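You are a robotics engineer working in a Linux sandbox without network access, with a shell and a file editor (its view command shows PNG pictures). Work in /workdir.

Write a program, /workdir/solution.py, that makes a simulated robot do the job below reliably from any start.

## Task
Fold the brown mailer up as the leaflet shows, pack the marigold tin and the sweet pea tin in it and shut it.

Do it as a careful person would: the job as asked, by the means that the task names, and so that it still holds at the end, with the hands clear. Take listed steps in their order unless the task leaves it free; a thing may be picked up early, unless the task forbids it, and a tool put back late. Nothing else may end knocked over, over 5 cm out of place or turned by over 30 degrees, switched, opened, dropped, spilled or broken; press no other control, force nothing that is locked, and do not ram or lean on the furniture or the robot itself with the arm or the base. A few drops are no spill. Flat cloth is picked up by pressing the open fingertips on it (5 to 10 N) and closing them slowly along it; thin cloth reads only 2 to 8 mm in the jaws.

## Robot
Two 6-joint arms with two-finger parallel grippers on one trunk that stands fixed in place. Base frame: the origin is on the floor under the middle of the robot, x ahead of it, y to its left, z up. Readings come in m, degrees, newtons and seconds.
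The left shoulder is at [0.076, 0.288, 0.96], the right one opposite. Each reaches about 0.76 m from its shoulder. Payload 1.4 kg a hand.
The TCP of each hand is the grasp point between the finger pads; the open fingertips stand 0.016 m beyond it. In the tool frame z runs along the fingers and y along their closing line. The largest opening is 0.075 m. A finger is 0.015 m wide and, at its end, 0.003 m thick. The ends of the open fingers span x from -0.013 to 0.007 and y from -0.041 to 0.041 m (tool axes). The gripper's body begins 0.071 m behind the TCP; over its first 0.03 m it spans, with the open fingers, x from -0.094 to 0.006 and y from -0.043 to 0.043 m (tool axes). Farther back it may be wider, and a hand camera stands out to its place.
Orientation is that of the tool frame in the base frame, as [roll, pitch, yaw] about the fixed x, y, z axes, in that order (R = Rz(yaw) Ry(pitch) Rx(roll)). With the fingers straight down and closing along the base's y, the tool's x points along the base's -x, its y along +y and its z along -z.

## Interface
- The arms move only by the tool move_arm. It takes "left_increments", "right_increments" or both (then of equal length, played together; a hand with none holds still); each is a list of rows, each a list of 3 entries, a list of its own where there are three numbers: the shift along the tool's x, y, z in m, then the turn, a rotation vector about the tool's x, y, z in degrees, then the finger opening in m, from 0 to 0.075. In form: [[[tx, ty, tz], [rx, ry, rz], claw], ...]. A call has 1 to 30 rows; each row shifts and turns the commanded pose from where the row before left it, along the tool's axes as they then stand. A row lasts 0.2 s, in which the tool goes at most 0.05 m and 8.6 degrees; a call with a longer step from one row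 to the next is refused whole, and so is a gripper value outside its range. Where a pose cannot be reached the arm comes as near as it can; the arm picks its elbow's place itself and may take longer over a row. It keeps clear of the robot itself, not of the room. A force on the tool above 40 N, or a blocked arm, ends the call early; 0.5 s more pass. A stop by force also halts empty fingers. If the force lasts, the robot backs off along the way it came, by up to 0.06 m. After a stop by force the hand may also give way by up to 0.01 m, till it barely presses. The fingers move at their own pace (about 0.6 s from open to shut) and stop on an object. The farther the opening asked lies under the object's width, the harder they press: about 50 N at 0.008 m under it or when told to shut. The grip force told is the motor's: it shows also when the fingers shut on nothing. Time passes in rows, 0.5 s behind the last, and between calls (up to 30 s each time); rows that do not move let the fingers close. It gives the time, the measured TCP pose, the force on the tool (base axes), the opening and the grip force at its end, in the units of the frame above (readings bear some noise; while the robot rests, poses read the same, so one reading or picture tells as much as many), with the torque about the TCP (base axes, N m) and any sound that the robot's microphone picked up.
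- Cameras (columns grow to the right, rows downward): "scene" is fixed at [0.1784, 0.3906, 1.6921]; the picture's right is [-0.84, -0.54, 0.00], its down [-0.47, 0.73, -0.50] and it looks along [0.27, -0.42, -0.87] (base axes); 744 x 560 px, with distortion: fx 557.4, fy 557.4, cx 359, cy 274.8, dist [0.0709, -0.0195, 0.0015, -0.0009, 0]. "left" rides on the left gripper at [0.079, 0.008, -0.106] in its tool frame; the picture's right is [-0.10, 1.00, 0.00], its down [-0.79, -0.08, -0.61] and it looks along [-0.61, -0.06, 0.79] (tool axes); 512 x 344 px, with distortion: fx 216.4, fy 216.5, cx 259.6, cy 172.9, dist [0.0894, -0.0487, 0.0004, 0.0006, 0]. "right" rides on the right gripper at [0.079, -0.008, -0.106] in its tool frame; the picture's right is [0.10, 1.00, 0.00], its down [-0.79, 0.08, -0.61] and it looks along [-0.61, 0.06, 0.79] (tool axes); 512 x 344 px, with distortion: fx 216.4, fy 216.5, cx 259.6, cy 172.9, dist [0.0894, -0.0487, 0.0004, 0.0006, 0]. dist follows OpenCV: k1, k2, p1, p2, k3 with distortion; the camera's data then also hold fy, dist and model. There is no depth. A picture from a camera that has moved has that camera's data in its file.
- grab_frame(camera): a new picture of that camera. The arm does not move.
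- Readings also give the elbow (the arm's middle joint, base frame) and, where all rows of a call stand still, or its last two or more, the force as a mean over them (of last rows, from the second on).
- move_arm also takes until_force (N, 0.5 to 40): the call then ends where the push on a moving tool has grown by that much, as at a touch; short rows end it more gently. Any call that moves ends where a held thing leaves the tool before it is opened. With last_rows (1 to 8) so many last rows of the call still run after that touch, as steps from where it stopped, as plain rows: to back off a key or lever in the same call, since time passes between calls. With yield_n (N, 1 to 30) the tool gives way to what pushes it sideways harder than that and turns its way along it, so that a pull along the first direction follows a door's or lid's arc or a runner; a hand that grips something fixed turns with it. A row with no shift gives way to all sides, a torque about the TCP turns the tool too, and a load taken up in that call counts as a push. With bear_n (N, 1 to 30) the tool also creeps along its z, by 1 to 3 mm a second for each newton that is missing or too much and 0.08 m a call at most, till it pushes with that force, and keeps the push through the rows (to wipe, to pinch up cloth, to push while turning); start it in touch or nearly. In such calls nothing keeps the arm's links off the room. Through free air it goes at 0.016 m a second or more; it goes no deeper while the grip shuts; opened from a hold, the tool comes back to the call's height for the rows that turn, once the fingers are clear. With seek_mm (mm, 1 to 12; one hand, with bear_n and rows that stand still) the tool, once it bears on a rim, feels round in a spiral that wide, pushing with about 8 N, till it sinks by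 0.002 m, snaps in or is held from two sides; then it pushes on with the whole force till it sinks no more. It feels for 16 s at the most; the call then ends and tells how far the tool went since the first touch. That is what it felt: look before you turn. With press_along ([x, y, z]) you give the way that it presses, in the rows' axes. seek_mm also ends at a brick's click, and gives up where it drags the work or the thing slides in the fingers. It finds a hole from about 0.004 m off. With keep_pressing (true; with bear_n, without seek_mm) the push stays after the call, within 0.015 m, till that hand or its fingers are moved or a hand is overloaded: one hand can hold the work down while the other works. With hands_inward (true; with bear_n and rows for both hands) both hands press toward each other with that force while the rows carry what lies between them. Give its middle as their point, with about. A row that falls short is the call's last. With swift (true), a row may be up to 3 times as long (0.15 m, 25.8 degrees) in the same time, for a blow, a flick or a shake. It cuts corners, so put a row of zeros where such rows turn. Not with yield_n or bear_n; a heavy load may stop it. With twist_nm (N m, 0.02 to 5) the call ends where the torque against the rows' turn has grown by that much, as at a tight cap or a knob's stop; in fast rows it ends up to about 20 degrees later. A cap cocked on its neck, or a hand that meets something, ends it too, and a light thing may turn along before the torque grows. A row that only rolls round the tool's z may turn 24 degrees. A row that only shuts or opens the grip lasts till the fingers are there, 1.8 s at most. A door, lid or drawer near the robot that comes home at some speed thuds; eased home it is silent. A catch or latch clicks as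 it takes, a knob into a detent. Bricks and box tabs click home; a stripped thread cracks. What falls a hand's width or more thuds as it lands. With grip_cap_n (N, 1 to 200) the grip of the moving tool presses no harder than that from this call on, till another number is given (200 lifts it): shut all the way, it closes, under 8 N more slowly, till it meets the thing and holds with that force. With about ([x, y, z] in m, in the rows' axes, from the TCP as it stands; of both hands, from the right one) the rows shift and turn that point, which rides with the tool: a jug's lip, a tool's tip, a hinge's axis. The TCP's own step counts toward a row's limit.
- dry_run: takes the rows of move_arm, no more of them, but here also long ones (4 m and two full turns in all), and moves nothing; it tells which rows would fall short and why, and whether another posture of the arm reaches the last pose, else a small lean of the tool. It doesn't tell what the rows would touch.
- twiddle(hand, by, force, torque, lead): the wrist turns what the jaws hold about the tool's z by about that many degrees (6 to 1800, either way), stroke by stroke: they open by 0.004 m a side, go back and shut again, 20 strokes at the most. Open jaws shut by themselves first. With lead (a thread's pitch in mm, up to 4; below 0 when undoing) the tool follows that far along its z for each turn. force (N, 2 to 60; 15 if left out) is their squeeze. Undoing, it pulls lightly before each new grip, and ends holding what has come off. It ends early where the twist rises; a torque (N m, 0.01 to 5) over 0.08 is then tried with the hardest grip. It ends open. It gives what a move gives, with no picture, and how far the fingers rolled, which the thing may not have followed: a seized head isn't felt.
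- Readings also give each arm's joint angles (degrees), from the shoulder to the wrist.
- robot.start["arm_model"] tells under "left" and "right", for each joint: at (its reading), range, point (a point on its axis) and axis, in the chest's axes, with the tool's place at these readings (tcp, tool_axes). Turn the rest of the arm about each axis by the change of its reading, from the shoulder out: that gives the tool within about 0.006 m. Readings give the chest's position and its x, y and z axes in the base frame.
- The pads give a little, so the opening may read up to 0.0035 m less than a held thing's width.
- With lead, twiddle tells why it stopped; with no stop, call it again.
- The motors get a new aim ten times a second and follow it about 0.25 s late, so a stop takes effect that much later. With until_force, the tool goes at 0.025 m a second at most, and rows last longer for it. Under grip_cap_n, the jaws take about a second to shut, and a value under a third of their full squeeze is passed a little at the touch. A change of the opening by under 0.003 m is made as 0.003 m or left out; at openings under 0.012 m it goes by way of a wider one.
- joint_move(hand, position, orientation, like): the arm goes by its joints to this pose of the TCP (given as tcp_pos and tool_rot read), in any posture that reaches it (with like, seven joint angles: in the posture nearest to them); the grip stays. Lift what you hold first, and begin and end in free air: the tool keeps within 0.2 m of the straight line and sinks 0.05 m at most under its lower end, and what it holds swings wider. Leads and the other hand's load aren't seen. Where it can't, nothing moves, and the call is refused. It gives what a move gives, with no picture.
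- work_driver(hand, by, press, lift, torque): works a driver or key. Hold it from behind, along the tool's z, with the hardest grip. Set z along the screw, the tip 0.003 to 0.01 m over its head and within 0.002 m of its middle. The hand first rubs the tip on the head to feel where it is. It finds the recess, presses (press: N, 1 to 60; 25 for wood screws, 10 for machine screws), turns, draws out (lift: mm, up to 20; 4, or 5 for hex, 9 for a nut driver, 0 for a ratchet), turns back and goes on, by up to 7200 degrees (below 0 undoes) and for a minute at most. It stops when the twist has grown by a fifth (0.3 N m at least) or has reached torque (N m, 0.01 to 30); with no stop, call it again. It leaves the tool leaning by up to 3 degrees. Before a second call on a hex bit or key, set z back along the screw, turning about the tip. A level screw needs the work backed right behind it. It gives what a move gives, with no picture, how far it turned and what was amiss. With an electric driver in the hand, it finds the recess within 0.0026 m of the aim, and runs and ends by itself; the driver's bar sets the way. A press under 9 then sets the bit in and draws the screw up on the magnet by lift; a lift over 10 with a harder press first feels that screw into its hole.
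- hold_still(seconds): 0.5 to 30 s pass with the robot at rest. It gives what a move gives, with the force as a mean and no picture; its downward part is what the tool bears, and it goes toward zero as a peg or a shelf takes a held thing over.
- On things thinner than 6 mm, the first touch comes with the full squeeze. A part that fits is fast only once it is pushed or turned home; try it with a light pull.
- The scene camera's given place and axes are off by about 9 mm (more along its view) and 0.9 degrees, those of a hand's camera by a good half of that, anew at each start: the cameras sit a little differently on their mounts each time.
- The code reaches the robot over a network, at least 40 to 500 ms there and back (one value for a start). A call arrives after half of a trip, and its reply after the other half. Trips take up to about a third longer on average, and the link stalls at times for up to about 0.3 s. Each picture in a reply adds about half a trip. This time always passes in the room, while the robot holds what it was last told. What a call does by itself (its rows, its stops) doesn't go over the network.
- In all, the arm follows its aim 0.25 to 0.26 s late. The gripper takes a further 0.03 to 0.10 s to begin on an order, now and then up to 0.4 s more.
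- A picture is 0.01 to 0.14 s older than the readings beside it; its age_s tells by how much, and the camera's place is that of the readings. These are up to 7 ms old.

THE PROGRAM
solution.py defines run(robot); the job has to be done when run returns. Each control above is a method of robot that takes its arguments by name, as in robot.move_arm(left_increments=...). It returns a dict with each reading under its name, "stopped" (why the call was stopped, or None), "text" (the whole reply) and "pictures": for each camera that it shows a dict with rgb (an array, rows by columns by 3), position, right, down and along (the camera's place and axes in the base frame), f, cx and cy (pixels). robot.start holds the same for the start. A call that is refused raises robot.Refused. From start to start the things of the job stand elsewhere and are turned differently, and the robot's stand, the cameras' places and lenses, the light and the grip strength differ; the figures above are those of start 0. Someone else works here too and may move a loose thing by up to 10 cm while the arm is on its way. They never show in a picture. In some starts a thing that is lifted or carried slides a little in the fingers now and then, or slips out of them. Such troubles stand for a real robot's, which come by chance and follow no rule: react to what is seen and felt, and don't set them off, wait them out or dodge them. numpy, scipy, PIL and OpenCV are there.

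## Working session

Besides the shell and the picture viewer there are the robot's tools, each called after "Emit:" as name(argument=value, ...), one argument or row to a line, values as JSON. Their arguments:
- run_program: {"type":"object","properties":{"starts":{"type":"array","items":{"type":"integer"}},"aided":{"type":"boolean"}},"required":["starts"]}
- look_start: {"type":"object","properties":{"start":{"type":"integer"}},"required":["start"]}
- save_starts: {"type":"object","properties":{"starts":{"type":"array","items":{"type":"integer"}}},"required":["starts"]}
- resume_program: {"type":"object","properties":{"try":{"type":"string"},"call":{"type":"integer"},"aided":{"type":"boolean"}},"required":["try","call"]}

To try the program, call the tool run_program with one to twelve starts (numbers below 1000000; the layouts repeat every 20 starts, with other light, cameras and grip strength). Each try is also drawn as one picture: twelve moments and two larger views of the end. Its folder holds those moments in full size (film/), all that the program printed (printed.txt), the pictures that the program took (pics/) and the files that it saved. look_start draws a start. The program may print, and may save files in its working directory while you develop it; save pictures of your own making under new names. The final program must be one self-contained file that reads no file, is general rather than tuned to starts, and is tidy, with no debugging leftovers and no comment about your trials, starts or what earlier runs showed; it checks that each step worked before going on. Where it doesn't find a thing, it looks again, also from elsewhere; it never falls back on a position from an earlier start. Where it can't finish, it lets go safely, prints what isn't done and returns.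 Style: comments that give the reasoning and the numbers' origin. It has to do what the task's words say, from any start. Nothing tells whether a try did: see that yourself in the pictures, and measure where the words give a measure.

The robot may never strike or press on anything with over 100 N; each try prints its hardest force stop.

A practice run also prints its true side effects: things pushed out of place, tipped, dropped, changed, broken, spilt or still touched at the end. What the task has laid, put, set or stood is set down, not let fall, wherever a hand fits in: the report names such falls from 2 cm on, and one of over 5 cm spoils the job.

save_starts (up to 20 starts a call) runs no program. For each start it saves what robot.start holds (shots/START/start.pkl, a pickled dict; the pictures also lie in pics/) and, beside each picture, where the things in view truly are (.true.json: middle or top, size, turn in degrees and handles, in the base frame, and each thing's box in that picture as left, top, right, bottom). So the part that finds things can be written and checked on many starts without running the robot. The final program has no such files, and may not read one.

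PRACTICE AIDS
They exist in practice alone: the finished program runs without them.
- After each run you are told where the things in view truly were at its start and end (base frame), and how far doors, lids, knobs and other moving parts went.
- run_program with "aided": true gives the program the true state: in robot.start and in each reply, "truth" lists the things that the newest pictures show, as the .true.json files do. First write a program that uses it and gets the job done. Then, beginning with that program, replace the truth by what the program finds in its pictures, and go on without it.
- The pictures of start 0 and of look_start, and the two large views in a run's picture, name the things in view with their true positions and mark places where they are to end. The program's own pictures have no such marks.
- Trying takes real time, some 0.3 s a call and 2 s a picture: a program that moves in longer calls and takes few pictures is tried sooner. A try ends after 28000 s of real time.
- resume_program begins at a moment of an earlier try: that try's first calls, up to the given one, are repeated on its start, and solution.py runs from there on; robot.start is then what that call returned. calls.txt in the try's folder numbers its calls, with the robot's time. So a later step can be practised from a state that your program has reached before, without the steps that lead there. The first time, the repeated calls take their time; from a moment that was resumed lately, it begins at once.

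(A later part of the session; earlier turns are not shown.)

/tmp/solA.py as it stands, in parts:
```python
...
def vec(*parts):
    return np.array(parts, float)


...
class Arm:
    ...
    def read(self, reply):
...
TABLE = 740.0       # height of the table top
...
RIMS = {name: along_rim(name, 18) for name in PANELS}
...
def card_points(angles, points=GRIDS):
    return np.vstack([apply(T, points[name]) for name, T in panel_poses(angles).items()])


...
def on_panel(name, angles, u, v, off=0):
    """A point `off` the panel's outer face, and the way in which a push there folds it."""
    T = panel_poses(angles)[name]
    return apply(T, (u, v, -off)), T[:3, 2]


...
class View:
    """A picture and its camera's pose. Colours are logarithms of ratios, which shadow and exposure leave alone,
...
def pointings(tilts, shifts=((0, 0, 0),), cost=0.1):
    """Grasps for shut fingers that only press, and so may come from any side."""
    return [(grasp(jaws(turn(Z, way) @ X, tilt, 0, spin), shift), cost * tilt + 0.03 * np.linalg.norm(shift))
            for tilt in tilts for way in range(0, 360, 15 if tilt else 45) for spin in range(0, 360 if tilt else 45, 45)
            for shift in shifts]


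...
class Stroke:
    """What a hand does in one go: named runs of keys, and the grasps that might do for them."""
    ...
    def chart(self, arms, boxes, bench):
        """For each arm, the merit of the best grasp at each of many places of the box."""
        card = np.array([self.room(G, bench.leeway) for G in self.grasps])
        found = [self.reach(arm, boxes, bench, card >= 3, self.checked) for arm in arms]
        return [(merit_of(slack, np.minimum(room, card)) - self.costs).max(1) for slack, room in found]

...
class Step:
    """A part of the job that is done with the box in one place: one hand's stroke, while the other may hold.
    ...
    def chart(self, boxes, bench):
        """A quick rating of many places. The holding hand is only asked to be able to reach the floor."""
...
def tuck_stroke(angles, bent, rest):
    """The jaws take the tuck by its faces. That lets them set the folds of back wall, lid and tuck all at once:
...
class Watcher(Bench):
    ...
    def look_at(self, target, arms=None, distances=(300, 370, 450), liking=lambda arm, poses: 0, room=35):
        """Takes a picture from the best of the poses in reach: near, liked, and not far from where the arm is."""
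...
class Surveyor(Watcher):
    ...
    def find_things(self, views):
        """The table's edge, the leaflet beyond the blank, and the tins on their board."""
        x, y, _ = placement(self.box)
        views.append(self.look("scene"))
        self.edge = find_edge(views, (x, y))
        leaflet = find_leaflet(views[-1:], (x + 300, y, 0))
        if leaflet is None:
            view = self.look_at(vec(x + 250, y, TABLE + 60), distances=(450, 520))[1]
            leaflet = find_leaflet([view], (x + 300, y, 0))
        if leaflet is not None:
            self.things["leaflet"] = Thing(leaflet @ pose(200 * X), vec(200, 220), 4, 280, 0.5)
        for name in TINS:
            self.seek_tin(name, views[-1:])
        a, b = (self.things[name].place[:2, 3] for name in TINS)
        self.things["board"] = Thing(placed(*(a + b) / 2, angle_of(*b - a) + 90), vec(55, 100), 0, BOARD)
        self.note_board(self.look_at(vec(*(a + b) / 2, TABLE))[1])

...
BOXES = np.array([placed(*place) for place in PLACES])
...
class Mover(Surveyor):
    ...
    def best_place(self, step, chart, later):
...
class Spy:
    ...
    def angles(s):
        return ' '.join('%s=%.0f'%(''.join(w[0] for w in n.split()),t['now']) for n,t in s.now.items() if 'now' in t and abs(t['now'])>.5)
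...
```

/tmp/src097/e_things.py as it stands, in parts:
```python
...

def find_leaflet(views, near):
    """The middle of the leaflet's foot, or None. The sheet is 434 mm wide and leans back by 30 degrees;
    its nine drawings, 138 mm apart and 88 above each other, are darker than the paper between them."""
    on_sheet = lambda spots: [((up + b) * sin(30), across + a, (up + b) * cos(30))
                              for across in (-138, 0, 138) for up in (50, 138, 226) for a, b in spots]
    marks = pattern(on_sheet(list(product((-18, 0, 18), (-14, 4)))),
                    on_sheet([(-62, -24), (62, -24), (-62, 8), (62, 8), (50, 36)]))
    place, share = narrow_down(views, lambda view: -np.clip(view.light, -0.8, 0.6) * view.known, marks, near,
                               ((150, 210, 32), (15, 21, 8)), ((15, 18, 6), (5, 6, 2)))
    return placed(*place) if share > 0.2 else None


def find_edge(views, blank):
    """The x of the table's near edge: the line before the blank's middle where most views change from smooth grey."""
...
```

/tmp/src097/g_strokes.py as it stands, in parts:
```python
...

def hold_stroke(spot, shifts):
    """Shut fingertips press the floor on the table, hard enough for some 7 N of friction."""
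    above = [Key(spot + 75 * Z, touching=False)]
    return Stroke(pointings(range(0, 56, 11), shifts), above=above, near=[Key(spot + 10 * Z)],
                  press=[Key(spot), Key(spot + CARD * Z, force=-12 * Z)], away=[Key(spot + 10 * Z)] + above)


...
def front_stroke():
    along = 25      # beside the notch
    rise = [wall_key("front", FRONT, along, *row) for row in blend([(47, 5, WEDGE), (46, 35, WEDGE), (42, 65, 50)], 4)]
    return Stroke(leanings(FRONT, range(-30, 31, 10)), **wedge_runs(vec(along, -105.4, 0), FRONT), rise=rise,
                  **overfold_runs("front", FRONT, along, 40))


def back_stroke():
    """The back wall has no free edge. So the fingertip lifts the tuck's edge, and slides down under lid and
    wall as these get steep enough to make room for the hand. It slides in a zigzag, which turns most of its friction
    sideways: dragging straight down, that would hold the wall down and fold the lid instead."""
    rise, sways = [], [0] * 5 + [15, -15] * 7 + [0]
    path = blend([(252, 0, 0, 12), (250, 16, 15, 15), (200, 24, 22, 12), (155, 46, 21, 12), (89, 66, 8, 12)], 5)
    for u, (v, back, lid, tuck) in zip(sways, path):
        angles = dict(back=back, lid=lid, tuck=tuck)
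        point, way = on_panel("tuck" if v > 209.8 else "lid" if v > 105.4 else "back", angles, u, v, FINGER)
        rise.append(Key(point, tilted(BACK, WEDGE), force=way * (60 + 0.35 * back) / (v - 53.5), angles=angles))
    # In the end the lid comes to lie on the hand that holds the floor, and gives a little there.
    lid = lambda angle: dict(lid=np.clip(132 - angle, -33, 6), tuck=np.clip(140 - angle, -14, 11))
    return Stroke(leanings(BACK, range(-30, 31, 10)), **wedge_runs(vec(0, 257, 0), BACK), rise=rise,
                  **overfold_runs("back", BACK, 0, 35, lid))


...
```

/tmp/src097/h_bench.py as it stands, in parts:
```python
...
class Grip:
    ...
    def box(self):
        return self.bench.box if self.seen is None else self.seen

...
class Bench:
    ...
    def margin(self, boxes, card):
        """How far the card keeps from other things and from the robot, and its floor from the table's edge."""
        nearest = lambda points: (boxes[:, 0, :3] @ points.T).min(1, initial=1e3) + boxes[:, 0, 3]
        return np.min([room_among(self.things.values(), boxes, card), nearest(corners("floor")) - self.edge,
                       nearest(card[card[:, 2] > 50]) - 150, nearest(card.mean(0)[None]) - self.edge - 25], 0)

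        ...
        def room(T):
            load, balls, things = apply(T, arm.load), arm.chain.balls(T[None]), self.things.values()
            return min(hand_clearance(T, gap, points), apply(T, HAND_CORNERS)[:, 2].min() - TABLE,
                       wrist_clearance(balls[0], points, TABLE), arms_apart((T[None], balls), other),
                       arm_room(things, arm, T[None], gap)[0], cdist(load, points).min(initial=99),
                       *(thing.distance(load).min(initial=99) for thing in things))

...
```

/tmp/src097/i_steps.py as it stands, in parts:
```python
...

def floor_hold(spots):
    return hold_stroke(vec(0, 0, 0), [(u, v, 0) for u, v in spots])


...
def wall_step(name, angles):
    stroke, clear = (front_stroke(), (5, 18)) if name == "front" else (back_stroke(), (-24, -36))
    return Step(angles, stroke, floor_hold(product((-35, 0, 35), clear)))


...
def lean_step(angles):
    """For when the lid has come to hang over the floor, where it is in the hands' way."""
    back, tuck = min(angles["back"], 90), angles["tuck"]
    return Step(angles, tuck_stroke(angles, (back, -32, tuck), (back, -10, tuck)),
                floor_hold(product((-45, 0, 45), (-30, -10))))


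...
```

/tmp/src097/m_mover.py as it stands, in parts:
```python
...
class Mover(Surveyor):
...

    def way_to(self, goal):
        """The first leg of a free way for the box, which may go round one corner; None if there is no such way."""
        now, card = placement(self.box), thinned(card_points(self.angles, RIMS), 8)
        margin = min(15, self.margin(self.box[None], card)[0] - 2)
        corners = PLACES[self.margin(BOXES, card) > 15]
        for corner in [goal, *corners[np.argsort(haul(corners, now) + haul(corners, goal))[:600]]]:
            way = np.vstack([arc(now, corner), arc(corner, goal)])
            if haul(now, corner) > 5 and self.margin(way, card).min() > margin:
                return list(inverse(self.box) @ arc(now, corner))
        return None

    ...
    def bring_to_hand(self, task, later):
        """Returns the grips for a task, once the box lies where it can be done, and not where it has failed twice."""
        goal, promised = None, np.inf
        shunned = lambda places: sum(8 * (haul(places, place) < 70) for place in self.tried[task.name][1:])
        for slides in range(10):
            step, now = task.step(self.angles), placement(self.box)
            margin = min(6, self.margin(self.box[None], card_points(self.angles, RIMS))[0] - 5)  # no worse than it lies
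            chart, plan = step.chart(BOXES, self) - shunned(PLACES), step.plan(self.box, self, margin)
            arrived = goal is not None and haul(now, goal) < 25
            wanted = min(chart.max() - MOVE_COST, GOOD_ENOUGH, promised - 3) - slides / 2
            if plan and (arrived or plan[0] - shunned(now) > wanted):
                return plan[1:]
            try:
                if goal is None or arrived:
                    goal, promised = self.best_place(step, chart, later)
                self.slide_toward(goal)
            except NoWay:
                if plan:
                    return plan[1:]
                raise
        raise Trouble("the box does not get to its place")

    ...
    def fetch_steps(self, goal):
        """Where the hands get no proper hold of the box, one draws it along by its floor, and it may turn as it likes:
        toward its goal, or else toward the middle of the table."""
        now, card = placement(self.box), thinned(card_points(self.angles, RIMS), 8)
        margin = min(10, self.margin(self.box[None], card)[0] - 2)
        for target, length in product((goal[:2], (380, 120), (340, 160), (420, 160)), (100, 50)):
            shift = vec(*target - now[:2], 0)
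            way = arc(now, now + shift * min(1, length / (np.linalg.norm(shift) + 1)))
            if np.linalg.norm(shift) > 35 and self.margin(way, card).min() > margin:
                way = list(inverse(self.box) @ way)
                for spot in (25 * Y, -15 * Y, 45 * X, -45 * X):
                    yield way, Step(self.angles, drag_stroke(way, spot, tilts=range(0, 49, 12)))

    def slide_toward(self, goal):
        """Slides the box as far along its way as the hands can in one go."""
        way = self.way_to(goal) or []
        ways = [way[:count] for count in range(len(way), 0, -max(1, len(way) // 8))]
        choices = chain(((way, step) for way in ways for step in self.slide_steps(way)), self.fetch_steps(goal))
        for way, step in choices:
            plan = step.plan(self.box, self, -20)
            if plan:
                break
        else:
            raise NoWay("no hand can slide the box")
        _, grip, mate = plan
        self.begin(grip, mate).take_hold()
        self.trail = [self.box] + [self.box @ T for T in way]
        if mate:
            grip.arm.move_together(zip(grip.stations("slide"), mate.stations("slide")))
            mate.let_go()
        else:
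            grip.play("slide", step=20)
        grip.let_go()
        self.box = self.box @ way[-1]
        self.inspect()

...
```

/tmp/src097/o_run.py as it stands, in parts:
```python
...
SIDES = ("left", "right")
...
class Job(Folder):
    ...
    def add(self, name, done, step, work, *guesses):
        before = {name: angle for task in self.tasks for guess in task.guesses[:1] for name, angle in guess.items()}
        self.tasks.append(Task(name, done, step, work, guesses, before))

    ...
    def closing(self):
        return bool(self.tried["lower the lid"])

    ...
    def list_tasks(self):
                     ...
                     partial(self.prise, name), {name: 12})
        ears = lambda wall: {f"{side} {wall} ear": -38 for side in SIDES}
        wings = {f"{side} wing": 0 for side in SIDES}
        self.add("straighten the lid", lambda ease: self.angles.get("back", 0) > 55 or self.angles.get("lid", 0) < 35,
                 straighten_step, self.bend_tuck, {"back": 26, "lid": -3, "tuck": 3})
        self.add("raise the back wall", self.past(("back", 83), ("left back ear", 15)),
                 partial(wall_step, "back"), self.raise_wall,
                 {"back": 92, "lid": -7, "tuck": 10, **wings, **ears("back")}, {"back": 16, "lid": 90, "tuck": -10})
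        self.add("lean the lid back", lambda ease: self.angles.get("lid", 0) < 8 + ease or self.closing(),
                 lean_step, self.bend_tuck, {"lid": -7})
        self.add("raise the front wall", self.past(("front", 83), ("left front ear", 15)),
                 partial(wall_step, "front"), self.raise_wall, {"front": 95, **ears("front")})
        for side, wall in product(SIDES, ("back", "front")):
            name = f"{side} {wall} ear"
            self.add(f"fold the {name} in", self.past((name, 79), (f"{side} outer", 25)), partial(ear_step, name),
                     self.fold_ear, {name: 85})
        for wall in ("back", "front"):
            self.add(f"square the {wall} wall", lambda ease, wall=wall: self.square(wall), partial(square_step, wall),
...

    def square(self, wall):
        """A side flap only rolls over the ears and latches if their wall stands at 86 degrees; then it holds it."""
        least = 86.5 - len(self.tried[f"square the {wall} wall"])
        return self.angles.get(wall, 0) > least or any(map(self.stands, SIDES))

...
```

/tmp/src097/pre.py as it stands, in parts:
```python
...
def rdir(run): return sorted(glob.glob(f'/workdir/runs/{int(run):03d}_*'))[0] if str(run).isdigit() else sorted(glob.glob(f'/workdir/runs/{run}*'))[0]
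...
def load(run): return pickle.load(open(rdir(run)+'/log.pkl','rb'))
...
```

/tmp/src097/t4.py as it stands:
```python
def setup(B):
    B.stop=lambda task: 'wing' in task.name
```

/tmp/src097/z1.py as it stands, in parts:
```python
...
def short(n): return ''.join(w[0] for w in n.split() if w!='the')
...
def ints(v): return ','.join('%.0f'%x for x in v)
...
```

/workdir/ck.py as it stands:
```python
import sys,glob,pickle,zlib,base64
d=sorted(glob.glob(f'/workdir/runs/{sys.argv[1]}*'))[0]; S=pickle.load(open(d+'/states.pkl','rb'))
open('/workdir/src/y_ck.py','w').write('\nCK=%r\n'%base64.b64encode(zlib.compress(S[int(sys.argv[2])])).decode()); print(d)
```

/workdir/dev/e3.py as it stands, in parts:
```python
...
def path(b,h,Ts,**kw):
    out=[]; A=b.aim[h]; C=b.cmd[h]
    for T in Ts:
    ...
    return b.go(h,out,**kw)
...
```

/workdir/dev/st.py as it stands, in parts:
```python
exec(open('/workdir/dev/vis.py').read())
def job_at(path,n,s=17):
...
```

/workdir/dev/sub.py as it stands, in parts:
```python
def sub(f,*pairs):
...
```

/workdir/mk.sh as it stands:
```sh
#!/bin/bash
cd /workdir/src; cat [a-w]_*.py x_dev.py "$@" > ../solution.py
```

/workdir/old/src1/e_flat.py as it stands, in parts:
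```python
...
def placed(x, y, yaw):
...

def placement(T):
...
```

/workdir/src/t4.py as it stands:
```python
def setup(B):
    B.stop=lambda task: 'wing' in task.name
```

```bash
cd /workdir; cat > /tmp/e1.py <<'E'
exec(open('/workdir/dev/sub.py').read())
sub('g_strokes.py',
('def hold_stroke(spot, shifts):','def hold_stroke(spot, shifts, tilts):'),
('Stroke(pointings(range(0, 56, 11), shifts), above=above','Stroke(pointings(tilts, shifts), above=above'),
('''    # In the end the lid comes to lie on the hand that holds the floor, and gives a little there.
    lid = lambda angle: dict(lid=np.clip(132 - angle, -33, 6), tuck=np.clip(140 - angle, -14, 11))''',
'''    # In the end the lid comes to lie on the hand that holds the floor, and is bent back there.
    lid = lambda angle: dict(lid=np.clip(121 - angle, -44, 6), tuck=np.clip(129 - angle, -14, 11))'''))
sub('i_steps.py',
('''def floor_hold(spots):
    return hold_stroke(vec(0, 0, 0), [(u, v, 0) for u, v in spots])''','''def floor_hold(spots, tilts=range(0, 56, 11)):
    return hold_stroke(vec(0, 0, 0), [(u, v, 0) for u, v in spots], tilts)'''),
('''    stroke, clear = (front_stroke(), (5, 18)) if name == "front" else (back_stroke(), (-24, -36))
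    return Step(angles, stroke, floor_hold(product((-35, 0, 35), clear)))''',
'''    """A holding hand at 44 degrees leaves the lid leaning back by 10, which all later steps need for room."""
    if name == "back":
        return Step(angles, back_stroke(), floor_hold(product((-35, 0, 35), (-24, -36)), [44]))
    return Step(angles, front_stroke(), floor_hold(product((-35, 0, 35), (5, 18))))'''))
sub('m_mover.py',
('''        for way, step in choices:
            plan = step.plan(self.box, self, -20)''','''        margin = min(-20, self.margin_now() - 5)
        for way, step in choices:
            plan = step.plan(self.box, self, margin)'''),
('''            margin = min(6, self.margin(self.box[None], card_points(self.angles, RIMS))[0] - 5)  # no worse than it lies
''','''            margin = min(6, self.margin_now() - 5)      # no worse than it lies
'''),
('''        margin = min(15, self.margin(self.box[None], card)[0] - 2)''','''        margin = min(15, self.margin_now() - 2)'''),
('''        margin = min(10, self.margin(self.box[None], card)[0] - 2)''','''        margin = min(10, self.margin_now() - 2)'''),
('''    def way_to(self, goal):''','''    def margin_now(self):
        return self.margin(self.box[None], card_points(self.angles, RIMS))[0]

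    def way_to(self, goal):'''))
E
cd src; python3 /tmp/e1.py; cd ..; cat src/h_bench.py; cat src/l_watch.py
```

```text
# ---- Moving the hands among the things ----


class Grip:
    """A stroke as one arm plays it, with the grasp that was chosen."""

    def __init__(self, bench, arm, stroke, G):
        self.bench, self.arm, self.stroke = bench, arm, stroke
        self.chosen, self.G, self.pinching = G, G @ pose(-arm.extra * Z), False
        self.seen = None        # where the box is for this hand, once its own camera has told

    @property
    def box(self):
        return self.bench.box if self.seen is None else self.seen

    def poses(self, keys):
        return [self.box @ key.frame @ self.G for key in keys]

    def forces(self, keys):
        return [self.box[:3, :3] @ key.force for key in keys]

    def stations(self, run):
        return zip(self.poses(self.stroke.runs[run]), self.forces(self.stroke.runs[run]))

    def come(self):
        first = self.stroke.keys[0]
        self.bench.travel(self.arm, self.poses([first])[0], 0 if self.pinching else first.gap)

    def play(self, run, gap=None, step=7, swing=5, **options):
        """Plays a run, given by its name or as keys."""
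        keys = self.stroke.runs[run] if isinstance(run, str) else run
        gap = 0 if self.pinching else [key.gap for key in keys] if gap is None else gap
        self.arm.move(self.poses(keys), gap, self.forces(keys), step=step, swing=swing, **options)

    def pinch(self, run, force):
        """Shuts the jaws where a run ends. With a cap on their force they take about a second over it."""
        self.pinching = True
        self.play(self.stroke.runs[run][-1:], grip_cap_n=force)
        self.arm.read(self.arm.robot.hold_still(seconds=0.7))

    def take_hold(self):
        self.play("near", step=20, free=True)
        if "shut" in self.stroke.runs:
            self.pinch("shut", 20)
        else:
            self.play("press", step=3)

    def loosen(self):
        self.pinching = False
        self.play(self.stroke.runs["away"][:1], grip_cap_n=200)

    def let_go(self):
        self.loosen()
        self.play("away", step=10)

    def lag(self, key):
        """By how much the fingertips read as falling short of a key."""
        return (key.frame - inverse(self.box) @ self.arm.pose() @ inverse(self.G))[:3, 3]

    def insist(self, run, beyond):
        """Pushes on along the force, until the fingertips read as being so far beyond a run's last key."""
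        key, more = self.stroke.runs[run][-1], 0
        for _ in range(4):
            lag = beyond + self.lag(key) @ unit(key.force)
            if lag < 1 or more > 14:
                break
            more = min(more + lag, 15)
            self.play([key.varied(more * unit(key.force))], step=4)


class Bench:
    """The two arms and what is known of the table; moves the hands about without knocking anything."""

    def __init__(self, robot):
        self.robot = robot
        self.arms = {hand: Arm(robot, hand) for hand in ("left", "right")}
        self.arms["left"].partner, self.arms["right"].partner = self.arms["right"], self.arms["left"]
        self.box, self.angles = None, {}
        self.guesses = []       # what else the folds may be, after a step and before it has been looked at
        self.trail = []         # where else the box may be, after a slide or after it has been missed
        self.leeway = 0         # by how much plans may cut into their distance from the card
        self.things, self.edge = {}, 0      # whatever else stands on the table, and the x of its near edge

    def margin(self, boxes, card):
        """How far the card keeps from other things and from the robot, and its floor from the table's edge."""
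        nearest = lambda points: (boxes[:, 0, :3] @ points.T).min(1, initial=1e3) + boxes[:, 0, 3]
        return np.min([room_among(self.things.values(), boxes, card), nearest(corners("floor")) - self.edge,
                       nearest(card[card[:, 2] > 50]) - 150, nearest(card.mean(0)[None]) - self.edge - 25], 0)

    def rest_pose(self, arm):
        side = -arm.chain.sense
        return pose(vec(300, 530 * side, TABLE + 215), turn(Z, 20 * side) @ jaws(Y))

    def room_for(self, arm, gap):
        """A function that tells how clear the arm and its load keep of everything at a pose."""
        other = arm.partner.pose()[None], arm.partner.chain.balls(arm.partner.pose()[None])
        points = np.vstack([arm_points(other[0][0], arm.partner.gap, other[1][0])] +
                           [apply(box, card_points({**self.angles, **guess}))
                            for guess in [{}, *self.guesses] for box in [self.box, *self.trail[:1]] if box is not None])

        def room(T):
            load, balls, things = apply(T, arm.load), arm.chain.balls(T[None]), self.things.values()
            return min(hand_clearance(T, gap, points), apply(T, HAND_CORNERS)[:, 2].min() - TABLE,
                       wrist_clearance(balls[0], points, TABLE), arms_apart((T[None], balls), other),
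                       arm_room(things, arm, T[None], gap)[0], cdist(load, points).min(initial=99),
                       *(thing.distance(load).min(initial=99) for thing in things))

        return room

    def exits(self, arm, q):
        """Postures near one, where a detour may begin or end: lifted by the joints, or drawn back along the fingers."""
        lifted = [q + vec(0, -a, b, c, 0, 0) for a in (0, 12, 24, 36) for b, c in ((0, 0), (-15, 15), (15, 0))]
        drawn_back = [arm.joints_for(arm.chain.forward(q + arm.offset) @ pose(-back * Z), q)[0] for back in (55, 100)]
        return np.clip(lifted + drawn_back, *(arm.chain.limits + [3, -3]).T)

    def travel(self, arm, T, gap=None):
        """Through free air, straight by the joints or by the shortest detour over the table that keeps clear."""
        opening = arm.opening if gap is None else gap
        room, first, last = self.room_for(arm, arm.gap if len(arm.load) else opening), arm.aim, arm.posture(T)
        ends = np.array([arm.goal(), T])
        spare, tight = min(0, arm.slack(ends).min()) - 1, [(end, room(end) - 4) for end in ends]
        rest = arm.posture(self.rest_pose(arm))
        ways = [[first, a, *via, b, last]
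                for a, b, via in product(self.exits(arm, first), self.exits(arm, last), ([], [rest]))]
        ways.sort(key=lambda way: abs(np.diff(way, axis=0) * vec(1, 1, 1, 0.5, 0.5, 0.2)).sum())

        @cache
        def room_along(a, b):
            """Goes in strides shorter than the room at hand, so as not to step over a thin panel.
            Near an end that is tight, what counts instead is by how much the room grows over 100 mm."""
            poses = arm.chain.forward(np.linspace(a, b, int(3 * abs(np.subtract(a, b)).max()) + 2) + arm.offset)
            least, checked, free = 99 * (arm.slack(poses[::-8]).min() > spare), poses[0], 0
            for P in poses[1:]:
                if least > 4 and stride(checked, P) > free - 6:
                    checked, free = P, room(P)
                    growth = [100 * (free - there) / (stride(end, P) + 1) for end, there in tight]
                    least = min(least, max(free, *growth))
            return least

        for need, way in product((20, 10, 4), ways):
            legs = [(a, b) for a, b in zip(way, way[1:]) if abs(a - b).max() > 0.01]
            if all(room_along(tuple(a), tuple(b)) > need for a, b in legs):
                # The arm follows a row late, so a row of rest after each leg keeps it from cutting the corner.
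                path = [P for a, b in legs for P in arm.between(a, b) + arm.between(b, b)][:-1] + [T]
                path = self.lowered(arm, path, room) if len(arm.load) else path
                arm.move(path, opening, step=18 if len(arm.load) or need < 20 else 45, swing=8, free=True)
                return arm.make_sure()
        raise NoWay(f"there is no free way for the {arm.hand} hand")

    def lowered(self, arm, path, room):
        """A load's path, let down to 2 cm over the table where that is free, so that a load that slips falls little."""
        def drop(T):
            if (abs(apply(inverse(self.box), T[:3, 3])[:2]) < corners("floor")[2, :2]).all():
                return 0
            free = lambda drop: arm.slack(raised(T, -drop)[None])[0] > 0 and room(raised(T, -drop)) > 10
            return max(takewhile(free, np.arange(0, apply(T, arm.load)[:, 2].min() - TABLE - 20, 4)), default=0)

        path = [T for a, b in zip([arm.goal(), *path], path) for T in way_between(a, b, 12, 8)]
        return [*map(raised, path, -minimum_filter1d(np.array([drop(T) for T in path], float), 3)), path[-1]]

    def withdraw(self, arm):
        """Backs a hand out of whatever it was doing, along its fingers or else upward."""
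        T, room = arm.pose(), self.room_for(arm, arm.gap)
        if room(T) > 12 and not arm.push.any():
            return
        with suppress(Trouble):
            arm.move(T, min(arm.gap + 12 * (arm.gap > 0.8), 75), grip_cap_n=200)
        ways = [nudge(T, np.r_[75 * unit(way), 0, 0, 0]) for way in (-T[:3, 2], Z - T[:3, 2], Z, Z + X - T[:3, 2])]
        for away in sorted(ways, key=lambda away: arm.slack(away[None])[0] < 0):
            with suppress(Trouble):
                return arm.move(away, step=8)

    def park(self, arm):
        if np.linalg.norm(difference(arm.goal(), self.rest_pose(arm))) > 5:
            self.travel(arm, self.rest_pose(arm))


# ---- Looking ----


def sightings(arm, target, distances):
    """Tool poses that have the target above the fingers in the hand's picture: from all round, in all rolls."""
    camera = arm.mount @ pose(0 * Z, turn(X, 18))
    axes = np.array([turn(Z, way) @ turn(Y, 180 - slant) @ turn(Z, roll)
                     for way in range(0, 360, 30) for slant in (10, 27, 44) for roll in range(0, 360, 30)])
    return np.concatenate([pose(target - distance * axes[:, :, 2], axes) @ inverse(camera) for distance in distances])


class Watcher(Bench):
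    """Takes the pictures, and keeps what is known of the box up to date."""

    def __init__(self, robot):
        super().__init__(robot)
        self.scene, self.casts = camera_pose(robot.start["pictures"]["scene"]), defaultdict(list)
        self.doubts = dict(scene=(15, 1.5), left=(15, 4), right=(15, 4))      # in mm and degrees, till calibrated
        self.locked = {}        # the folds that the latched side walls hold

    def look(self, camera):
        picture, arm = self.robot.grab_frame(camera=camera)["pictures"][camera], self.arms.get(camera)
        if arm:     # the picture comes with a fresher reading of the arm's pose
            arm.q = arm.chain.solve(camera_pose(picture) @ inverse(arm.given_mount), arm.q)[0]
        parts = [BEAM_POINTS] + [part for each in self.arms.values() for part in each.parts(each is not arm)]
        shot = picture, arm.pose() @ arm.mount if arm else self.scene, self.doubts[camera], parts
        casts = self.casts[camera]
        if len(casts) < 5:      # one view may show too little bare table, so the middle one of five tells the cast
            casts.append(View(*shot).cast)
        view = View(*shot, sorted(casts)[(len(casts) - 1) // 2])
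        view.name = camera
        view.discount(self.bare)
        return view

    def bare(self, spots):
        """Which spots at the table's height are sure to be bare table: near its middle, and clear of all things."""
        on_table = (spots[:, 0] > self.edge) & (np.linalg.norm(spots[:, :2] - (350, 100), axis=1) < 650)
        return np.all([on_table] + [thing.beside(spots) > 12 for thing in self.things.values()], 0)

    def look_at(self, target, arms=None, distances=(300, 370, 450), liking=lambda arm, poses: 0, room=35):
        """Takes a picture from the best of the poses in reach: near, liked, and not far from where the arm is."""
        choices = []
        for arm in arms or self.arms.values():
            poses = sightings(arm, target, distances)
            slack = arm.slack(poses)
            usable = (slack > 2) & ((poses @ arm.mount)[:, 0, 3] > 150)       # further back, the beam is in the picture
            poses, slack = poses[usable], slack[usable]
            far = np.linalg.norm((poses @ arm.mount)[:, :3, 3] - target, axis=1)
            way = abs(arm.chain.rough(poses)[0] - arm.aim) @ vec(1, 1, 1, 0.5, 0.5, 0.2)
            merits = np.minimum(slack, 8) - far / 20 - way / 40 + liking(arm, poses)
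            choices += [(merit, arm, T) for merit, T in zip(merits, poses)]
        rooms, stops = {arm: self.room_for(arm, 75) for arm in self.arms.values()}, 0
        for _, arm, T in sorted(choices, key=lambda choice: -choice[0]):
            if stops < 3 and rooms[arm](T) > room and apply(T, HAND_CORNERS)[:, 2].min() > TABLE + 50:
                try:
                    self.travel(arm, T, 75)
                    return arm, self.look(arm.hand)
                except Trouble as trouble:
                    stops += not isinstance(trouble, NoWay)
        raise Trouble("no hand can get a view")

    def look_round(self, shape, points, views):
        """One more view of these points of the box: from where they are least hidden, and well off the views so far."""
        target = (points.min(0) + points.max(0)) / 2

        def liking(arm, poses):
            eyes, which = np.unique(np.round((poses @ arm.mount)[:, :3, 3]), axis=0, return_inverse=True)
            shown = np.array([1 - (shape.hits(eye, points) < -1.2).any(0).mean() for eye in eyes])
            near = cdist(eyes - target, [view.camera[:3, 3] - target for view in views] + [Z], "cosine").min(1)
            return (25 * shown + np.minimum(np.degrees(np.arccos(1 - near)), 55) / 3)[which]

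        return self.look_at(target, None, (260, 320, 400), liking)[1]

    def inspect(self):
        """Finds out how the box lies and is folded: as it was, or as one of the guesses has it, or in between."""
        self.angles = {**{name: 0 for guess in self.guesses for name in guess}, **self.angles}
        changes = {name: abs(angle - self.angles[name]) for guess in self.guesses[:1] for name, angle in guess.items()}
        worked = {name for name, change in changes.items() if change > 14 or change == max(changes.values())}
        states = [Shape(self.box, {**self.angles, **guess, **self.locked}) for guess in [*self.guesses, {}]]
        shown = [k for k, name in enumerate(NAMES) if name in worked or not worked]
        points, views = states[0].points[np.isin(EDGE_PANEL[states[0].used], shown)], []
        for coarse in (None, NEARBY, ANYWHERE):
            for _ in range(2):
                views.append(self.look_round(states[0], points[::len(points) // 40 + 1], views))
                self.park(self.arms[views[-1].name])
            views.append(self.look("scene"))
            box = max([self.box, *self.trail], key=lambda box: Shape(box, states[0].angles).score(views))
            estimates = [estimate(Shape(box, state.angles), views, worked, self.locked, coarse) for state in states]
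            _, shape, fitted = max(estimates, key=itemgetter(0))
            if agreement(shape, fitted)[0] > 0.55:
                self.box, self.angles, self.guesses, self.trail = shape.box, {**shape.angles, **self.locked}, [], []
                return
            worked, views = set(self.angles), views[-3:]
        raise Trouble("the pictures do not show how the box stands")

    def aim_at_box(self, grip):
        """A hand is some mm from where it is read, so its own camera tells best where the box is for it."""
        doubt = [5, 5, 2] + [2 if name in self.angles and name not in self.locked else 1e-3 for name in HINGES]
        expected, view = Shape(self.box, self.angles), self.look(grip.arm.hand)
        shape, _, (fitted,) = fit(expected, [view], doubt, (16, 12, 8, 5, 3, 2, 2))
        share, count = agreement(shape, [fitted])
        if share > 0.42:
            spot = apply(shape.box, grip.stroke.keys[2].frame[:3, 3])
            self.box, grip.seen = shape.box, pose(apply(view.camera @ inverse(fitted.camera), spot) - spot) @ shape.box
        elif count > 40:        # the hands will have to keep clear of it wherever it may be now
            self.trail, self.box = [self.box], located(expected, [view, self.look("scene")], NEARBY).box
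            raise Trouble("the box is not where it was")
```

```bash
cd /workdir; ./mk.sh z1.py; cat > /tmp/q1.py <<'E'
exec(open('/workdir/dev/st.py').read())
import glob,os
for d in sorted(glob.glob('/workdir/runs/09[18]_*')):
    if not os.path.exists(d+'/states.pkl'): continue
    S=pickle.load(open(d+'/states.pkl','rb')); o=[]
    for n in sorted(S):
        ob=pickle.loads(S[n])['obj']; A=ob['angles']
        if A.get('back',0)>60 and not any(w in ob['task'] for w in('pack','lower','shut','press')):
            v=on_panel('tuck',{**A,'back':max(A['back'],90)},0,257)[0][1]
            o.append('%s%.0f'%(short(ob['task'])[:3],v)+('(%s)'%ints([A['back'],A['lid'],A['tuck']]) if len(o)==0 else ''))
    print(d[-3:],*o)
E
python3 /tmp/q1.py
```

```text
101 rtf45(92,-2,13) rtf41 ftl38 ftl42 ftr41 ftr40 stb38 rtl38 rtl38 rtr42 ftr40 rtr39 rtr42 ftl40 ftr46 btt46
102 rtf59(94,-11,11) ftl70 ftl67 ftr69 ftr68 stb71 rtl69 rtl68 rtr67 rtr69 ftl71 ftr54 btt45
108 rtf54(90,-5,16) ftl55 ftl53 ftr52 ftr49 stb57 rtl51 rtl51 rtl54 stf52 stb49 rtl48 rtl49 rtl52 rtl54 stf50 stb48 rtl47 rtl53
109 rtf69(87,-8,8) ftl65 ftl69 ftr64 ftr67 ftl68 stb66 stf67 stb68 rtl69 rtl65 rtr66 rtr65 ftl68 ftr54 btt51
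111 rtf67(88,-8,12) ftl68 ftl65 ftr65 ftr63 stb66 rtl63 rtl59 rtr58 rtr63 ftl67 ftr50 ftr43 btt48
112 rtf44(92,-2,12) rtf43 ftl45 ftl43 ftr44 ftr47 stb43 rtl42 rtl47 rtr51 rtr47 ftl45 ftl31 ftl49 ftr46 ftr31 btt46
114
115 rtf42(92,-1,13) rtf40 ftl45 ftl41 ftr41 ftr39 ftr40 stb40 rtl37 ftr39 stf38 rtl39 rtr40 rtr38 ftl40 ftr48 ftr29 btt43
116 rtf69(86,-8,10) ftl67 ftl64 ftr67 ftr65 stb66 rtl68 stb69 stf69 rtl68 rtr71 rtr70 ftl73 ftr55 btt48
117 rtf49(89,-3,15) ftl49 ftl44 ftr46 ftr43 stb45 rtl46 rtl46 rtl45 rtl45 rtl44 rtl45 stb44 stf42 rtl41 rtl44 stb44 rtl44
118 rtf57(94,-10,13) ftl62 ftl66 ftr69 ftr66 stb62 rtl66 rtl65 rtr69 rtr68 ftl71 ftr48 btt45
119 rtf36(83,2,16) rtf36 ftl33 ftl30 ftr33 ftr33 stb33 ftr32 stb33 stb34 stb33 stb30 rtl34 stf36 stb35 rtl34 rtr34 rtr33 ftl33 ftr37 ftr41 btt37
120 rtf27(95,-2,16) rtf9 rtf9 rtf8 rtf8 rtf8 rtf8 rtf8
121 rtf67(87,-9,12) ftl67 ftl67 ftr67 ftr65 stb68 rtl66 rtl68 rtr66 rtr65 ftl67 ftr51 btt45
122 rtf59(94,-10,11) ftl66 ftl66 ftr69 ftr66 stb69 rtl64 rtl61 rtr68 rtr69 ftl69 ftl40 ftr41 btt42
123 rtf27(95,-1,15) rtf26 rtf40 rtf-9 rtf-9 rtf-8 rtf-8 rtf-9
124
125 rtf68(87,-9,12) rtf65 ftl65 ftl64 ftr64 ftr65 stb63 rtl65 rtl65 rtr66 rtr65 ftl68 ftr46 btt51
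126 rtf50(82,-2,12) ftl52 ftl52 ftr53 ftr52 stb52 stb53 stb54 rtl52 stb49 stf54 rtl54 rtr55 rtr52 ftl53 ftr42 btt43
127 rtf60(94,-11,11) ftl69 ftl72 ftr71 ftr71 stb69 rtl67 rtl71 rtr72 rtr73 ftl72 ftr51 btt45
128 rtf45(89,-2,16) rtf11 rtf15 ftl8 ftl9 ftr11 ftr12 stb11 stb11 stb12 stb12 stb12 stb12 stb12 stb12
129 rtf47(90,-2,15) ftl46 ftl46 ftr46 ftr47 ftl47 stb47 stf47 rtl47 rtl49 rtr46 rtr46 ftl43 ftl31 ftr49 ftr31 ftr31 btt43
134 rtf47(85,-2,14) ftl42 ftl43 ftr43 ftr43 stb45 stf45 stb42 rtl44 rtl45 rtr45 rtr44 ftl43 ftl29 ftl31 ftl30 ftr46 ftr30 btt40
137 rtf44(88,-1,16) ftl45 ftl42 ftr42 ftr43 stb46 rtl45 rtl47 rtr44 rtr44 ftl41 ftl37 ftr37 btt34
```

```bash
cd /workdir; cat > /tmp/e2.py <<'E'
exec(open('/workdir/dev/sub.py').read())
sub('o_run.py',
('''        self.add("lean the lid back", lambda ease: self.angles.get("lid", 0) < 8 + ease or self.closing(),
                 lean_step, self.bend_tuck, {"lid": -7})''',
'''        self.add("lean the lid back", self.lid_aside, lean_step, self.bend_tuck, {"lid": -10, "tuck": 10})'''),
('''    def square(self, wall):''','''    def lid_aside(self, ease):
        """Till the sides stand, a hand has to fit past the tuck's edge, and that may overhang the floor by 15 mm."""
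        if self.angles.get("back", 0) < 55 or self.closing():
            return True
        if all(map(self.stands, SIDES)):
            return self.angles["lid"] < 8 + ease
        return on_panel("tuck", {**self.angles, "back": max(self.angles["back"], 90)}, 0, 257)[0][1] > 38 - 2 * ease

    def square(self, wall):'''))
sub('i_steps.py',
('''    """For when the lid has come to hang over the floor, where it is in the hands' way."""
    back, tuck = min(angles["back"], 90), angles["tuck"]
    return Step(angles, tuck_stroke(angles, (back, -32, tuck), (back, -10, tuck)),
                floor_hold(product((-45, 0, 45), (-30, -10))))''',
'''    """For when lid or tuck have come to hang over the floor, where they are in the hands' way."""
    back = min(angles["back"], 90)
    return Step(angles, tuck_stroke(angles, (back, -44, -8), (back, -13, 8)),
                floor_hold(product((-45, 0, 45), (-36, -20))))'''))
sub('e_things.py',
('''def find_leaflet(views, near):''','''def find_leaflet(views, near, least):'''),
('''    return placed(*place) if share > 0.2 else None


def find_edge''','''    return placed(*place) if share > least else None


def find_edge'''))
E
cd src; python3 /tmp/e2.py; cd ..; ./mk.sh z1.py; cat > /tmp/q2.py <<'E'
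exec(open('/workdir/dev/st.py').read())
import time
for run,n in (('098_start120',326),('098_start120',347),('098_start123',371),('098_start128',329),('098_start128',383),('098_start128',568),('091_start119',None)):
    if n is None:
        S=pickle.load(open(rdir(run)+'/states.pkl','rb')); n=[k for k in sorted(S) if 'square the back' in pickle.loads(S[k])['obj']['task']][0]
    B=job_at(run,n,int(run.split('start')[1])%20); t=time.time(); st=lean_step(B.angles); o=[]
    for B.leeway in (0,5,12):
        p=st.plan(B.box,B); ch=st.chart(BOXES,B)
        try: bp=B.best_place(st,ch,[]); bp=ints(bp[0])+':%.0f'%bp[1]
        except NoWay: bp=None
        o.append((p and round(p[0]),round(ch.max()),bp))
        if p: break
    print(run,n,ints(placement(B.box)),ints([B.angles[k] for k in('back','lid','tuck','front')]),B.lid_aside(4),o,'%.0fs'%(time.time()-t),flush=True)
E
python3 /tmp/q2.py; sed -n 1,54p src/e_flat.py | head -40
```

```text
098_start120 326 373,64,-6 95,-2,16,12 False [(10, 10, '375,60,0:10')] 4s
098_start120 347 356,21,-17 96,5,15,12 False [(None, 10, '375,30,-15:7'), (None, 10, '375,30,-15:8'), (None, 10, '375,30,-15:8')] 29s
098_start123 371 369,41,-11 95,-1,15,14 False [(10, 11, '375,60,-15:11')] 5s
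098_start128 329 321,206,-11 86,3,50,7 False [(None, 10, '375,90,-30:8'), (None, 10, '375,90,-30:8'), (None, 10, '375,90,-30:8')] 66s
098_start128 383 343,299,-13 82,1,70,84 False [(None, 10, '400,60,-30:8'), (None, 10, '400,60,-30:8'), (3, 10, '400,60,-30:8')] 24s
098_start128 568 326,87,89 73,-0,66,72 False [(None, 10, '375,0,-150:8'), (None, 10, '375,0,-150:8'), (None, 10, '375,0,-150:8')] 83s
091_start119 573 444,181,119 63,3,16,76 True [(None, 11, '450,90,-180:11'), (None, 11, '450,90,-180:11'), (None, 11, '450,90,-180:11')] 6s


# ---- Searching pictures, and calibrating on the flat blank ----


def fingertip_marks(gap):
    """The fingertips' corners that stand highest in the hand camera's picture, in the tool's frame."""
    return np.array([[6.2, side * (gap / 2 + 1.2), 16] for side in (-1, 1)])


def find_fingertip(picture, near):
    """The top of the dark finger that reaches up to about this pixel, or None."""
    grey = picture["rgb"].astype(np.float32).mean(2)
    x, y = np.round(near).astype(int)
    patch = cv2.resize(grey[y - 16:y + 26, x - 16:x + 16], None, fx=4, fy=4, interpolation=cv2.INTER_CUBIC)
    dark, light = np.percentile(patch[-24:], 12), np.median(patch[:24])
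    labels = cv2.connectedComponents((patch < (dark + light) / 2).astype(np.uint8))[1]
    if light < 1.4 * dark or not labels[-1].any():
        return None
    finger = labels == np.bincount(labels[-1][labels[-1] > 0]).argmax()
    top = np.argmax(finger.sum(1) >= 6)
    if top == 0:
        return None
    return vec(x - 16 + (np.nonzero(finger[top:top + 6])[1].mean() + 0.5) / 4 - 0.5, y - 16 + top / 4 - 0.5)


def calibrate(shots, touches, box):
    """Fits the arms' joint offsets, camera mounts and finger lengths, and returns the flat blank's place
    with how many mm each shot is left off.

    A shot is (arm, joints, camera as seen in the blank's frame, its information, fingertips' marks and pixels,
    picture), a touch is (arm, joints, the tool's point that was on the card).
    """
    arms = list(dict.fromkeys(shot[0] for shot in shots))
    # How far joints, camera mounts and fingers may be off, going by the errors that the robot's description gives.
    spread = np.tile([1.5, 1.5, 1.5, 2.5, 2.5, 2.5, 4, 4, 4, 0.7, 0.7, 0.7, 2], len(arms))

    def misses(x):
        for arm, own in zip(arms, x[3:].reshape(-1, 13)):
            arm.offset, arm.mount, arm.extra = own[:6], nudge(arm.given_mount, own[6:12]), own[12]
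```

```bash
cd /workdir; grep -n "def search" -A14 src/d_*.py; grep -n "def rate_places" -A16 src/d_*.py; cat > /tmp/q3.py <<'E'
exec(open('/workdir/dev/st.py').read())
for s in (120,121,122,123,124,125,126,127,128,129,134,137):
    box,vs=pickle.load(open('/tmp/views%s.pkl'%s,'rb')); views=[]
    for d in vs: v=View.__new__(View); v.__dict__.update(d); views.append(v)
    x,y,_=placement(box); o=[]
    _nd=narrow_down
    def narrow_down(*a): r=_nd(*a); o.append('%s:%.2f'%(ints(r[0]),r[1])); return r
    for V in(views[-1:],views): find_leaflet(V,(x+300,y,0),0)
    narrow_down=_nd; print(s,ints((x,y)),len(views),*o,flush=True)
E
python3 /tmp/q3.py
```

```text
src/d_fit.py:175:def search(*what):
src/d_fit.py-176-    places, shares = rate_places(*what)
src/d_fit.py-177-    return places[shares.argmax()], shares.max()
src/d_fit.py-178-
src/d_fit.py-179-
src/d_fit.py-180-def best_few(places, shares, count):
src/d_fit.py-181-    """The best rated places that are well apart."""
src/d_fit.py-182-    for _ in range(count):
src/d_fit.py-183-        place = places[shares.argmax()]
src/d_fit.py-184-        shares = np.where(haul(places, place) < 60, -np.inf, shares)
src/d_fit.py-185-        yield place
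src/d_fit.py:165:def rate_places(views, image, points, place, spans, steps, signs=1):
src/d_fit.py-166-    """Tries a pattern of points all round a place. Returns the places and their ratings: the mean, at the signed
src/d_fit.py-167-    points, of the image that `image` draws from a view, summed over the views."""
src/d_fit.py-168-    xs, ys, yaws = (at + np.arange(-span, span + 0.1, step) for at, span, step in zip(place, spans, steps))
src/d_fit.py-169-    images, spots = [image(view) for view in views], grid(xs, ys, TABLE)[:, :, None]
src/d_fit.py-170-    shares = np.array([sum((read_at(image, view.pixels(spots + points @ turn(Z, yaw).T)) * signs).mean(2)
src/d_fit.py-171-                           for view, image in zip(views, images)) for yaw in yaws])
src/d_fit.py-172-    return np.array([(x, y, yaw) for yaw, x, y in product(yaws, xs, ys)]), shares.ravel()
src/d_fit.py-173-
src/d_fit.py-174-
src/d_fit.py-175-def search(*what):
src/d_fit.py-176-    places, shares = rate_places(*what)
src/d_fit.py-177-    return places[shares.argmax()], shares.max()
src/d_fit.py-178-
src/d_fit.py-179-
src/d_fit.py-180-def best_few(places, shares, count):
src/d_fit.py-181-    """The best rated places that are well apart."""
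120 379,119 17 679,44,0:0.58 684,44,-2:2.32
121 203,176 16 543,239,-14:0.49 543,239,-14:0.97
122 290,259 17 605,250,-14:0.36 605,259,-16:1.73
123 390,164 16 695,200,16:0.56 695,200,16:2.16
124 363,140 16 583,35,-18:0.20 638,266,-2:1.83
125 334,163 17 639,115,0:0.55 634,115,0:1.95
126 440,217 17 730,238,4:0.55 735,244,4:2.44
127 375,237 17 675,84,-16:0.51 675,84,-16:1.49
128 309,158 16 644,122,-6:0.55 649,122,-8:1.37
129 305,168 17 665,147,8:0.56 630,294,6:1.92
134 341,205 17 611,169,-2:0.57 611,169,-2:2.34
137 359,62 17 699,131,-4:0.48 704,131,-6:2.22
```

```bash
cd /workdir; cat > /tmp/e3.py <<'E'
exec(open('/workdir/dev/sub.py').read())
sub('l_xsurvey.py',
('''        leaflet = find_leaflet(views[-1:], (x + 300, y, 0))
        if leaflet is None:
            view = self.look_at(vec(x + 250, y, TABLE + 60), distances=(450, 520))[1]
            leaflet = find_leaflet([view], (x + 300, y, 0))''',
'''        leaflet = find_leaflet(views[-1:], (x + 300, y, 0), 0.3)        # a clear view of it is rated about 0.5
        if leaflet is None:
            view = self.look_at(vec(x + 250, y, TABLE + 60), distances=(450, 520))[1]
            leaflet = find_leaflet([*views, view], (x + 300, y, 0), 0.6)'''))
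E
cd src; python3 /tmp/e3.py; cd ..; ./mk.sh z1.py; cp solution.py /tmp/solA.py; cat > /tmp/q4.py <<'E'
exec(open('/workdir/dev/st.py').read())
import time,glob,os,sys
for d in sorted(glob.glob('/workdir/runs/09[18]_*'))[int(sys.argv[1])::2]:
    run=os.path.basename(d); S=pickle.load(open(d+'/states.pkl','rb'))
    ns=[k for k in sorted(S) if 'raise the back' in pickle.loads(S[k])['obj']['task']]
    if not ns: continue
    B=job_at(run,ns[0],int(run.split('start')[1])%20); t=time.time(); o=[]; B.leeway=0
    for st in(Step(B.angles, back_stroke(), floor_hold(product((-35, 0, 35), (-24, -36)), [44])),):
        p=st.plan(B.box,B); ch=st.chart(BOXES,B)
        try: bp=B.best_place(st,ch,[]); bp=ints(bp[0])+':%.0f'%bp[1]
        except NoWay: bp=None
        o.append((p and round(p[0]),round(ch.max()),bp))
    print(run,ints(placement(B.box)),o,'%.0fs'%(time.time()-t),flush=True)
E
export OMP_NUM_THREADS=1 OPENBLAS_NUM_THREADS=1; python3 /tmp/q4.py 0 > /tmp/o0 & python3 /tmp/q4.py 1 > /tmp/o1; wait; cat /tmp/o0 /tmp/o1
```

```text
091_start101 337,222,22 [(None, -1, '300,330,-165:-1')] 4s
091_start108 319,126,-48 [(None, 4, '325,90,0:4')] 2s
091_start111 344,133,-29 [(None, 4, '350,60,0:4')] 2s
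091_start116 373,213,-63 [(None, 4, '325,60,0:4')] 2s
091_start118 315,159,-28 [(None, 4, '325,60,0:4')] 2s
098_start120 373,83,-11 [(None, 4, '375,30,0:4')] 2s
098_start122 309,170,-18 [(None, -1, '350,150,15:0')] 4s
098_start126 420,218,-179 [(None, 4, '425,180,165:2')] 2s
098_start128 322,126,-46 [(None, 4, '325,90,0:4')] 2s
098_start134 295,77,-19 [(None, 4, '325,60,0:4')] 2s
091_start102 315,172,-14 [(None, 0, '350,150,15:0')] 4s
091_start109 347,164,-55 [(None, 4, '325,90,0:4')] 2s
091_start112 314,66,-31 [(None, 4, '325,60,0:4')] 2s
091_start115 436,168,-162 [(None, 4, '425,210,165:2')] 2s
091_start117 382,64,-49 [(None, 4, '375,30,0:4')] 2s
091_start119 459,102,-16 [(None, 4, '475,90,15:4')] 2s
098_start121 292,260,-33 [(None, -4, '300,150,0:-7')] 4s
098_start123 362,152,-53 [(None, 4, '375,30,0:4')] 2s
098_start125 329,167,-86 [(None, 3, '325,90,0:3')] 3s
098_start127 360,181,-36 [(None, 3, '400,90,15:4')] 2s
098_start129 313,132,-45 [(None, 4, '325,90,0:4')] 2s
098_start137 382,64,-51 [(None, 4, '375,30,0:4')] 2s
```

```bash
cd /workdir; python3 ck.py 098_start120 326; printf 'def setup(B):\n    B.stop=lambda task: "ear" in task.name\n' > src/t4.py; ./mk.sh y_ck.py z1.py t4.py
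```

```text
/workdir/runs/098_start120
```

Emit:
resume_program(
  try="098_start120",
  call=326,
)

```text
start 120: the program ran to its end; ended at 1071 s after 51 calls; force stops 0; side effects: none; picture: runs/100_start120/film.png
truly, at the start (base frame, m): brown mailer middle [0.374, 0.116, 0.741], turned -60.0 degrees; marigold tin middle [0.531, -0.302, 0.764], turned 38.0 degrees; brown mailer inside top [0.378, 0.118, 0.742], turned -60.0 degrees; sweet pea tin middle [0.469, -0.234, 0.764], turned 47.0 degrees; brown mailer front wall middle [0.306, 0.077, 0.741], turned to 0.0 degrees (shut 90.0, open 0.0); brown mailer left front ear middle [0.254, 0.17, 0.741], turned to -0.0 degrees (shut 90.0, open 0.0); brown mailer left outer wall middle [0.319, 0.213, 0.741], turned to -0.0 degrees (shut 90.0, open 0.0); brown mailer left wall top middle [0.304, 0.238, 0.741], turned to 0.0 degrees (shut 90.0, open 0.0); brown mailer right front ear middle [0.36, -0.015, 0.741], turned to -0.0 degrees (shut 90.0, open 0.0); brown mailer back wall middle [0.443, 0.156, 0.741], turned to -0.0 degrees (shut 90.0, open 0.0); brown mailer left inner wall middle [0.291, 0.262, 0.741], turned to 0.0 degrees (shut 90.0, open 0.0); brown mailer right outer wall middle [0.43, 0.019, 0.741], turned to -0.0 degrees (shut 90.0, open 0.0); brown mailer left back ear middle [0.389, 0.247, 0.741], turned to 0.0 degrees (shut 90.0, open 0.0); brown mailer right wall top middle [0.444, -0.006, 0.741], turned to 0.0 degrees (shut 90.0, open 0.0); brown mailer right back ear middle [0.495, 0.062, 0.741], turned to 0.0 degrees (shut 90.0, open 0.0); brown mailer right inner wall middle [0.458, -0.03, 0.741], turned to 0.0 degrees (shut 90.0, open 0.0)
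truly, at the end (base frame, m): brown mailer middle [0.369, 0.058, 0.741], turned -7.0 degrees; marigold tin middle [0.531, -0.302, 0.764], turned 38.0 degrees; brown mailer inside top [0.37, 0.062, 0.742], turned -7.0 degrees; sweet pea tin middle [0.469, -0.234, 0.764], turned 47.0 degrees; seed tin board middle [0.5, -0.268, 0.745], turned 42.0 degrees; brown mailer tuck flap middle [0.379, 0.135, 0.919], turned to 3.8 degrees (shut 90.0, open 0.0); brown mailer left lid wing middle [0.282, 0.138, 0.846], turned to 0.1 degrees (shut 90.0, open 0.0); brown mailer lid middle [0.378, 0.125, 0.844], turned to -2.8 degrees (shut 90.0, open 0.0); brown mailer left back ear middle [0.278, 0.142, 0.764], turned to -40.5 degrees (shut 90.0, open 0.0)
truly, parts that move: brown mailer front wall turns from 90 (shut) to 0 (open) degrees: 0 at the start, 0 to 163.4 on the way, 90.9 at the end; brown mailer left front ear turns from 90 (shut) to 0 (open) degrees: -0 at the start, -74.1 to 0.1 on the way, -38.2 at the end; brown mailer left outer wall turns from 90 (shut) to 0 (open) degrees: -0 at the start, -0.1 to 0.3 on the way, 0.2 at the end; brown mailer left wall top turns from 90 (shut) to 0 (open) degrees: 0 at the start, 0 to 13.2 on the way, 0.4 at the end; brown mailer right front ear turns from 90 (shut) to 0 (open) degrees: -0 at the start, -74.1 to -0 on the way, -38.2 at the end; brown mailer back wall turns from 90 (shut) to 0 (open) degrees: -0 at the start, -0 to 163.8 on the way, 83.8 at the end; brown mailer left inner wall turns from 90 (shut) to 0 (open) degrees: 0 at the start, -0.3 to 29 on the way, 8.6 at the end; brown mailer right outer wall turns from 90 (shut) to 0 (open) degrees: -0 at the start, -0.1 to 0.1 on the way, 0.1 at the end
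halted 377 calls, cpu 18 again: {'ptf': 3} help 0
```

```bash
cd /workdir; cat runs/100_start120/story.txt; python3 ck.py 098_start128 568; printf 'def setup(B):\n    B.stop=lambda task: "raise the left" in task.name\n' > src/t4.py; ./mk.sh y_ck.py z1.py t4.py
```

```text
326 llb ;l 30 ;2 0.88 b=85 l=-5 t=5
348 rfw ;r 10 ;5 0.88 f=91 rfe=-37 lfe=-38
377 flbei
halted
/workdir/runs/098_start128
```

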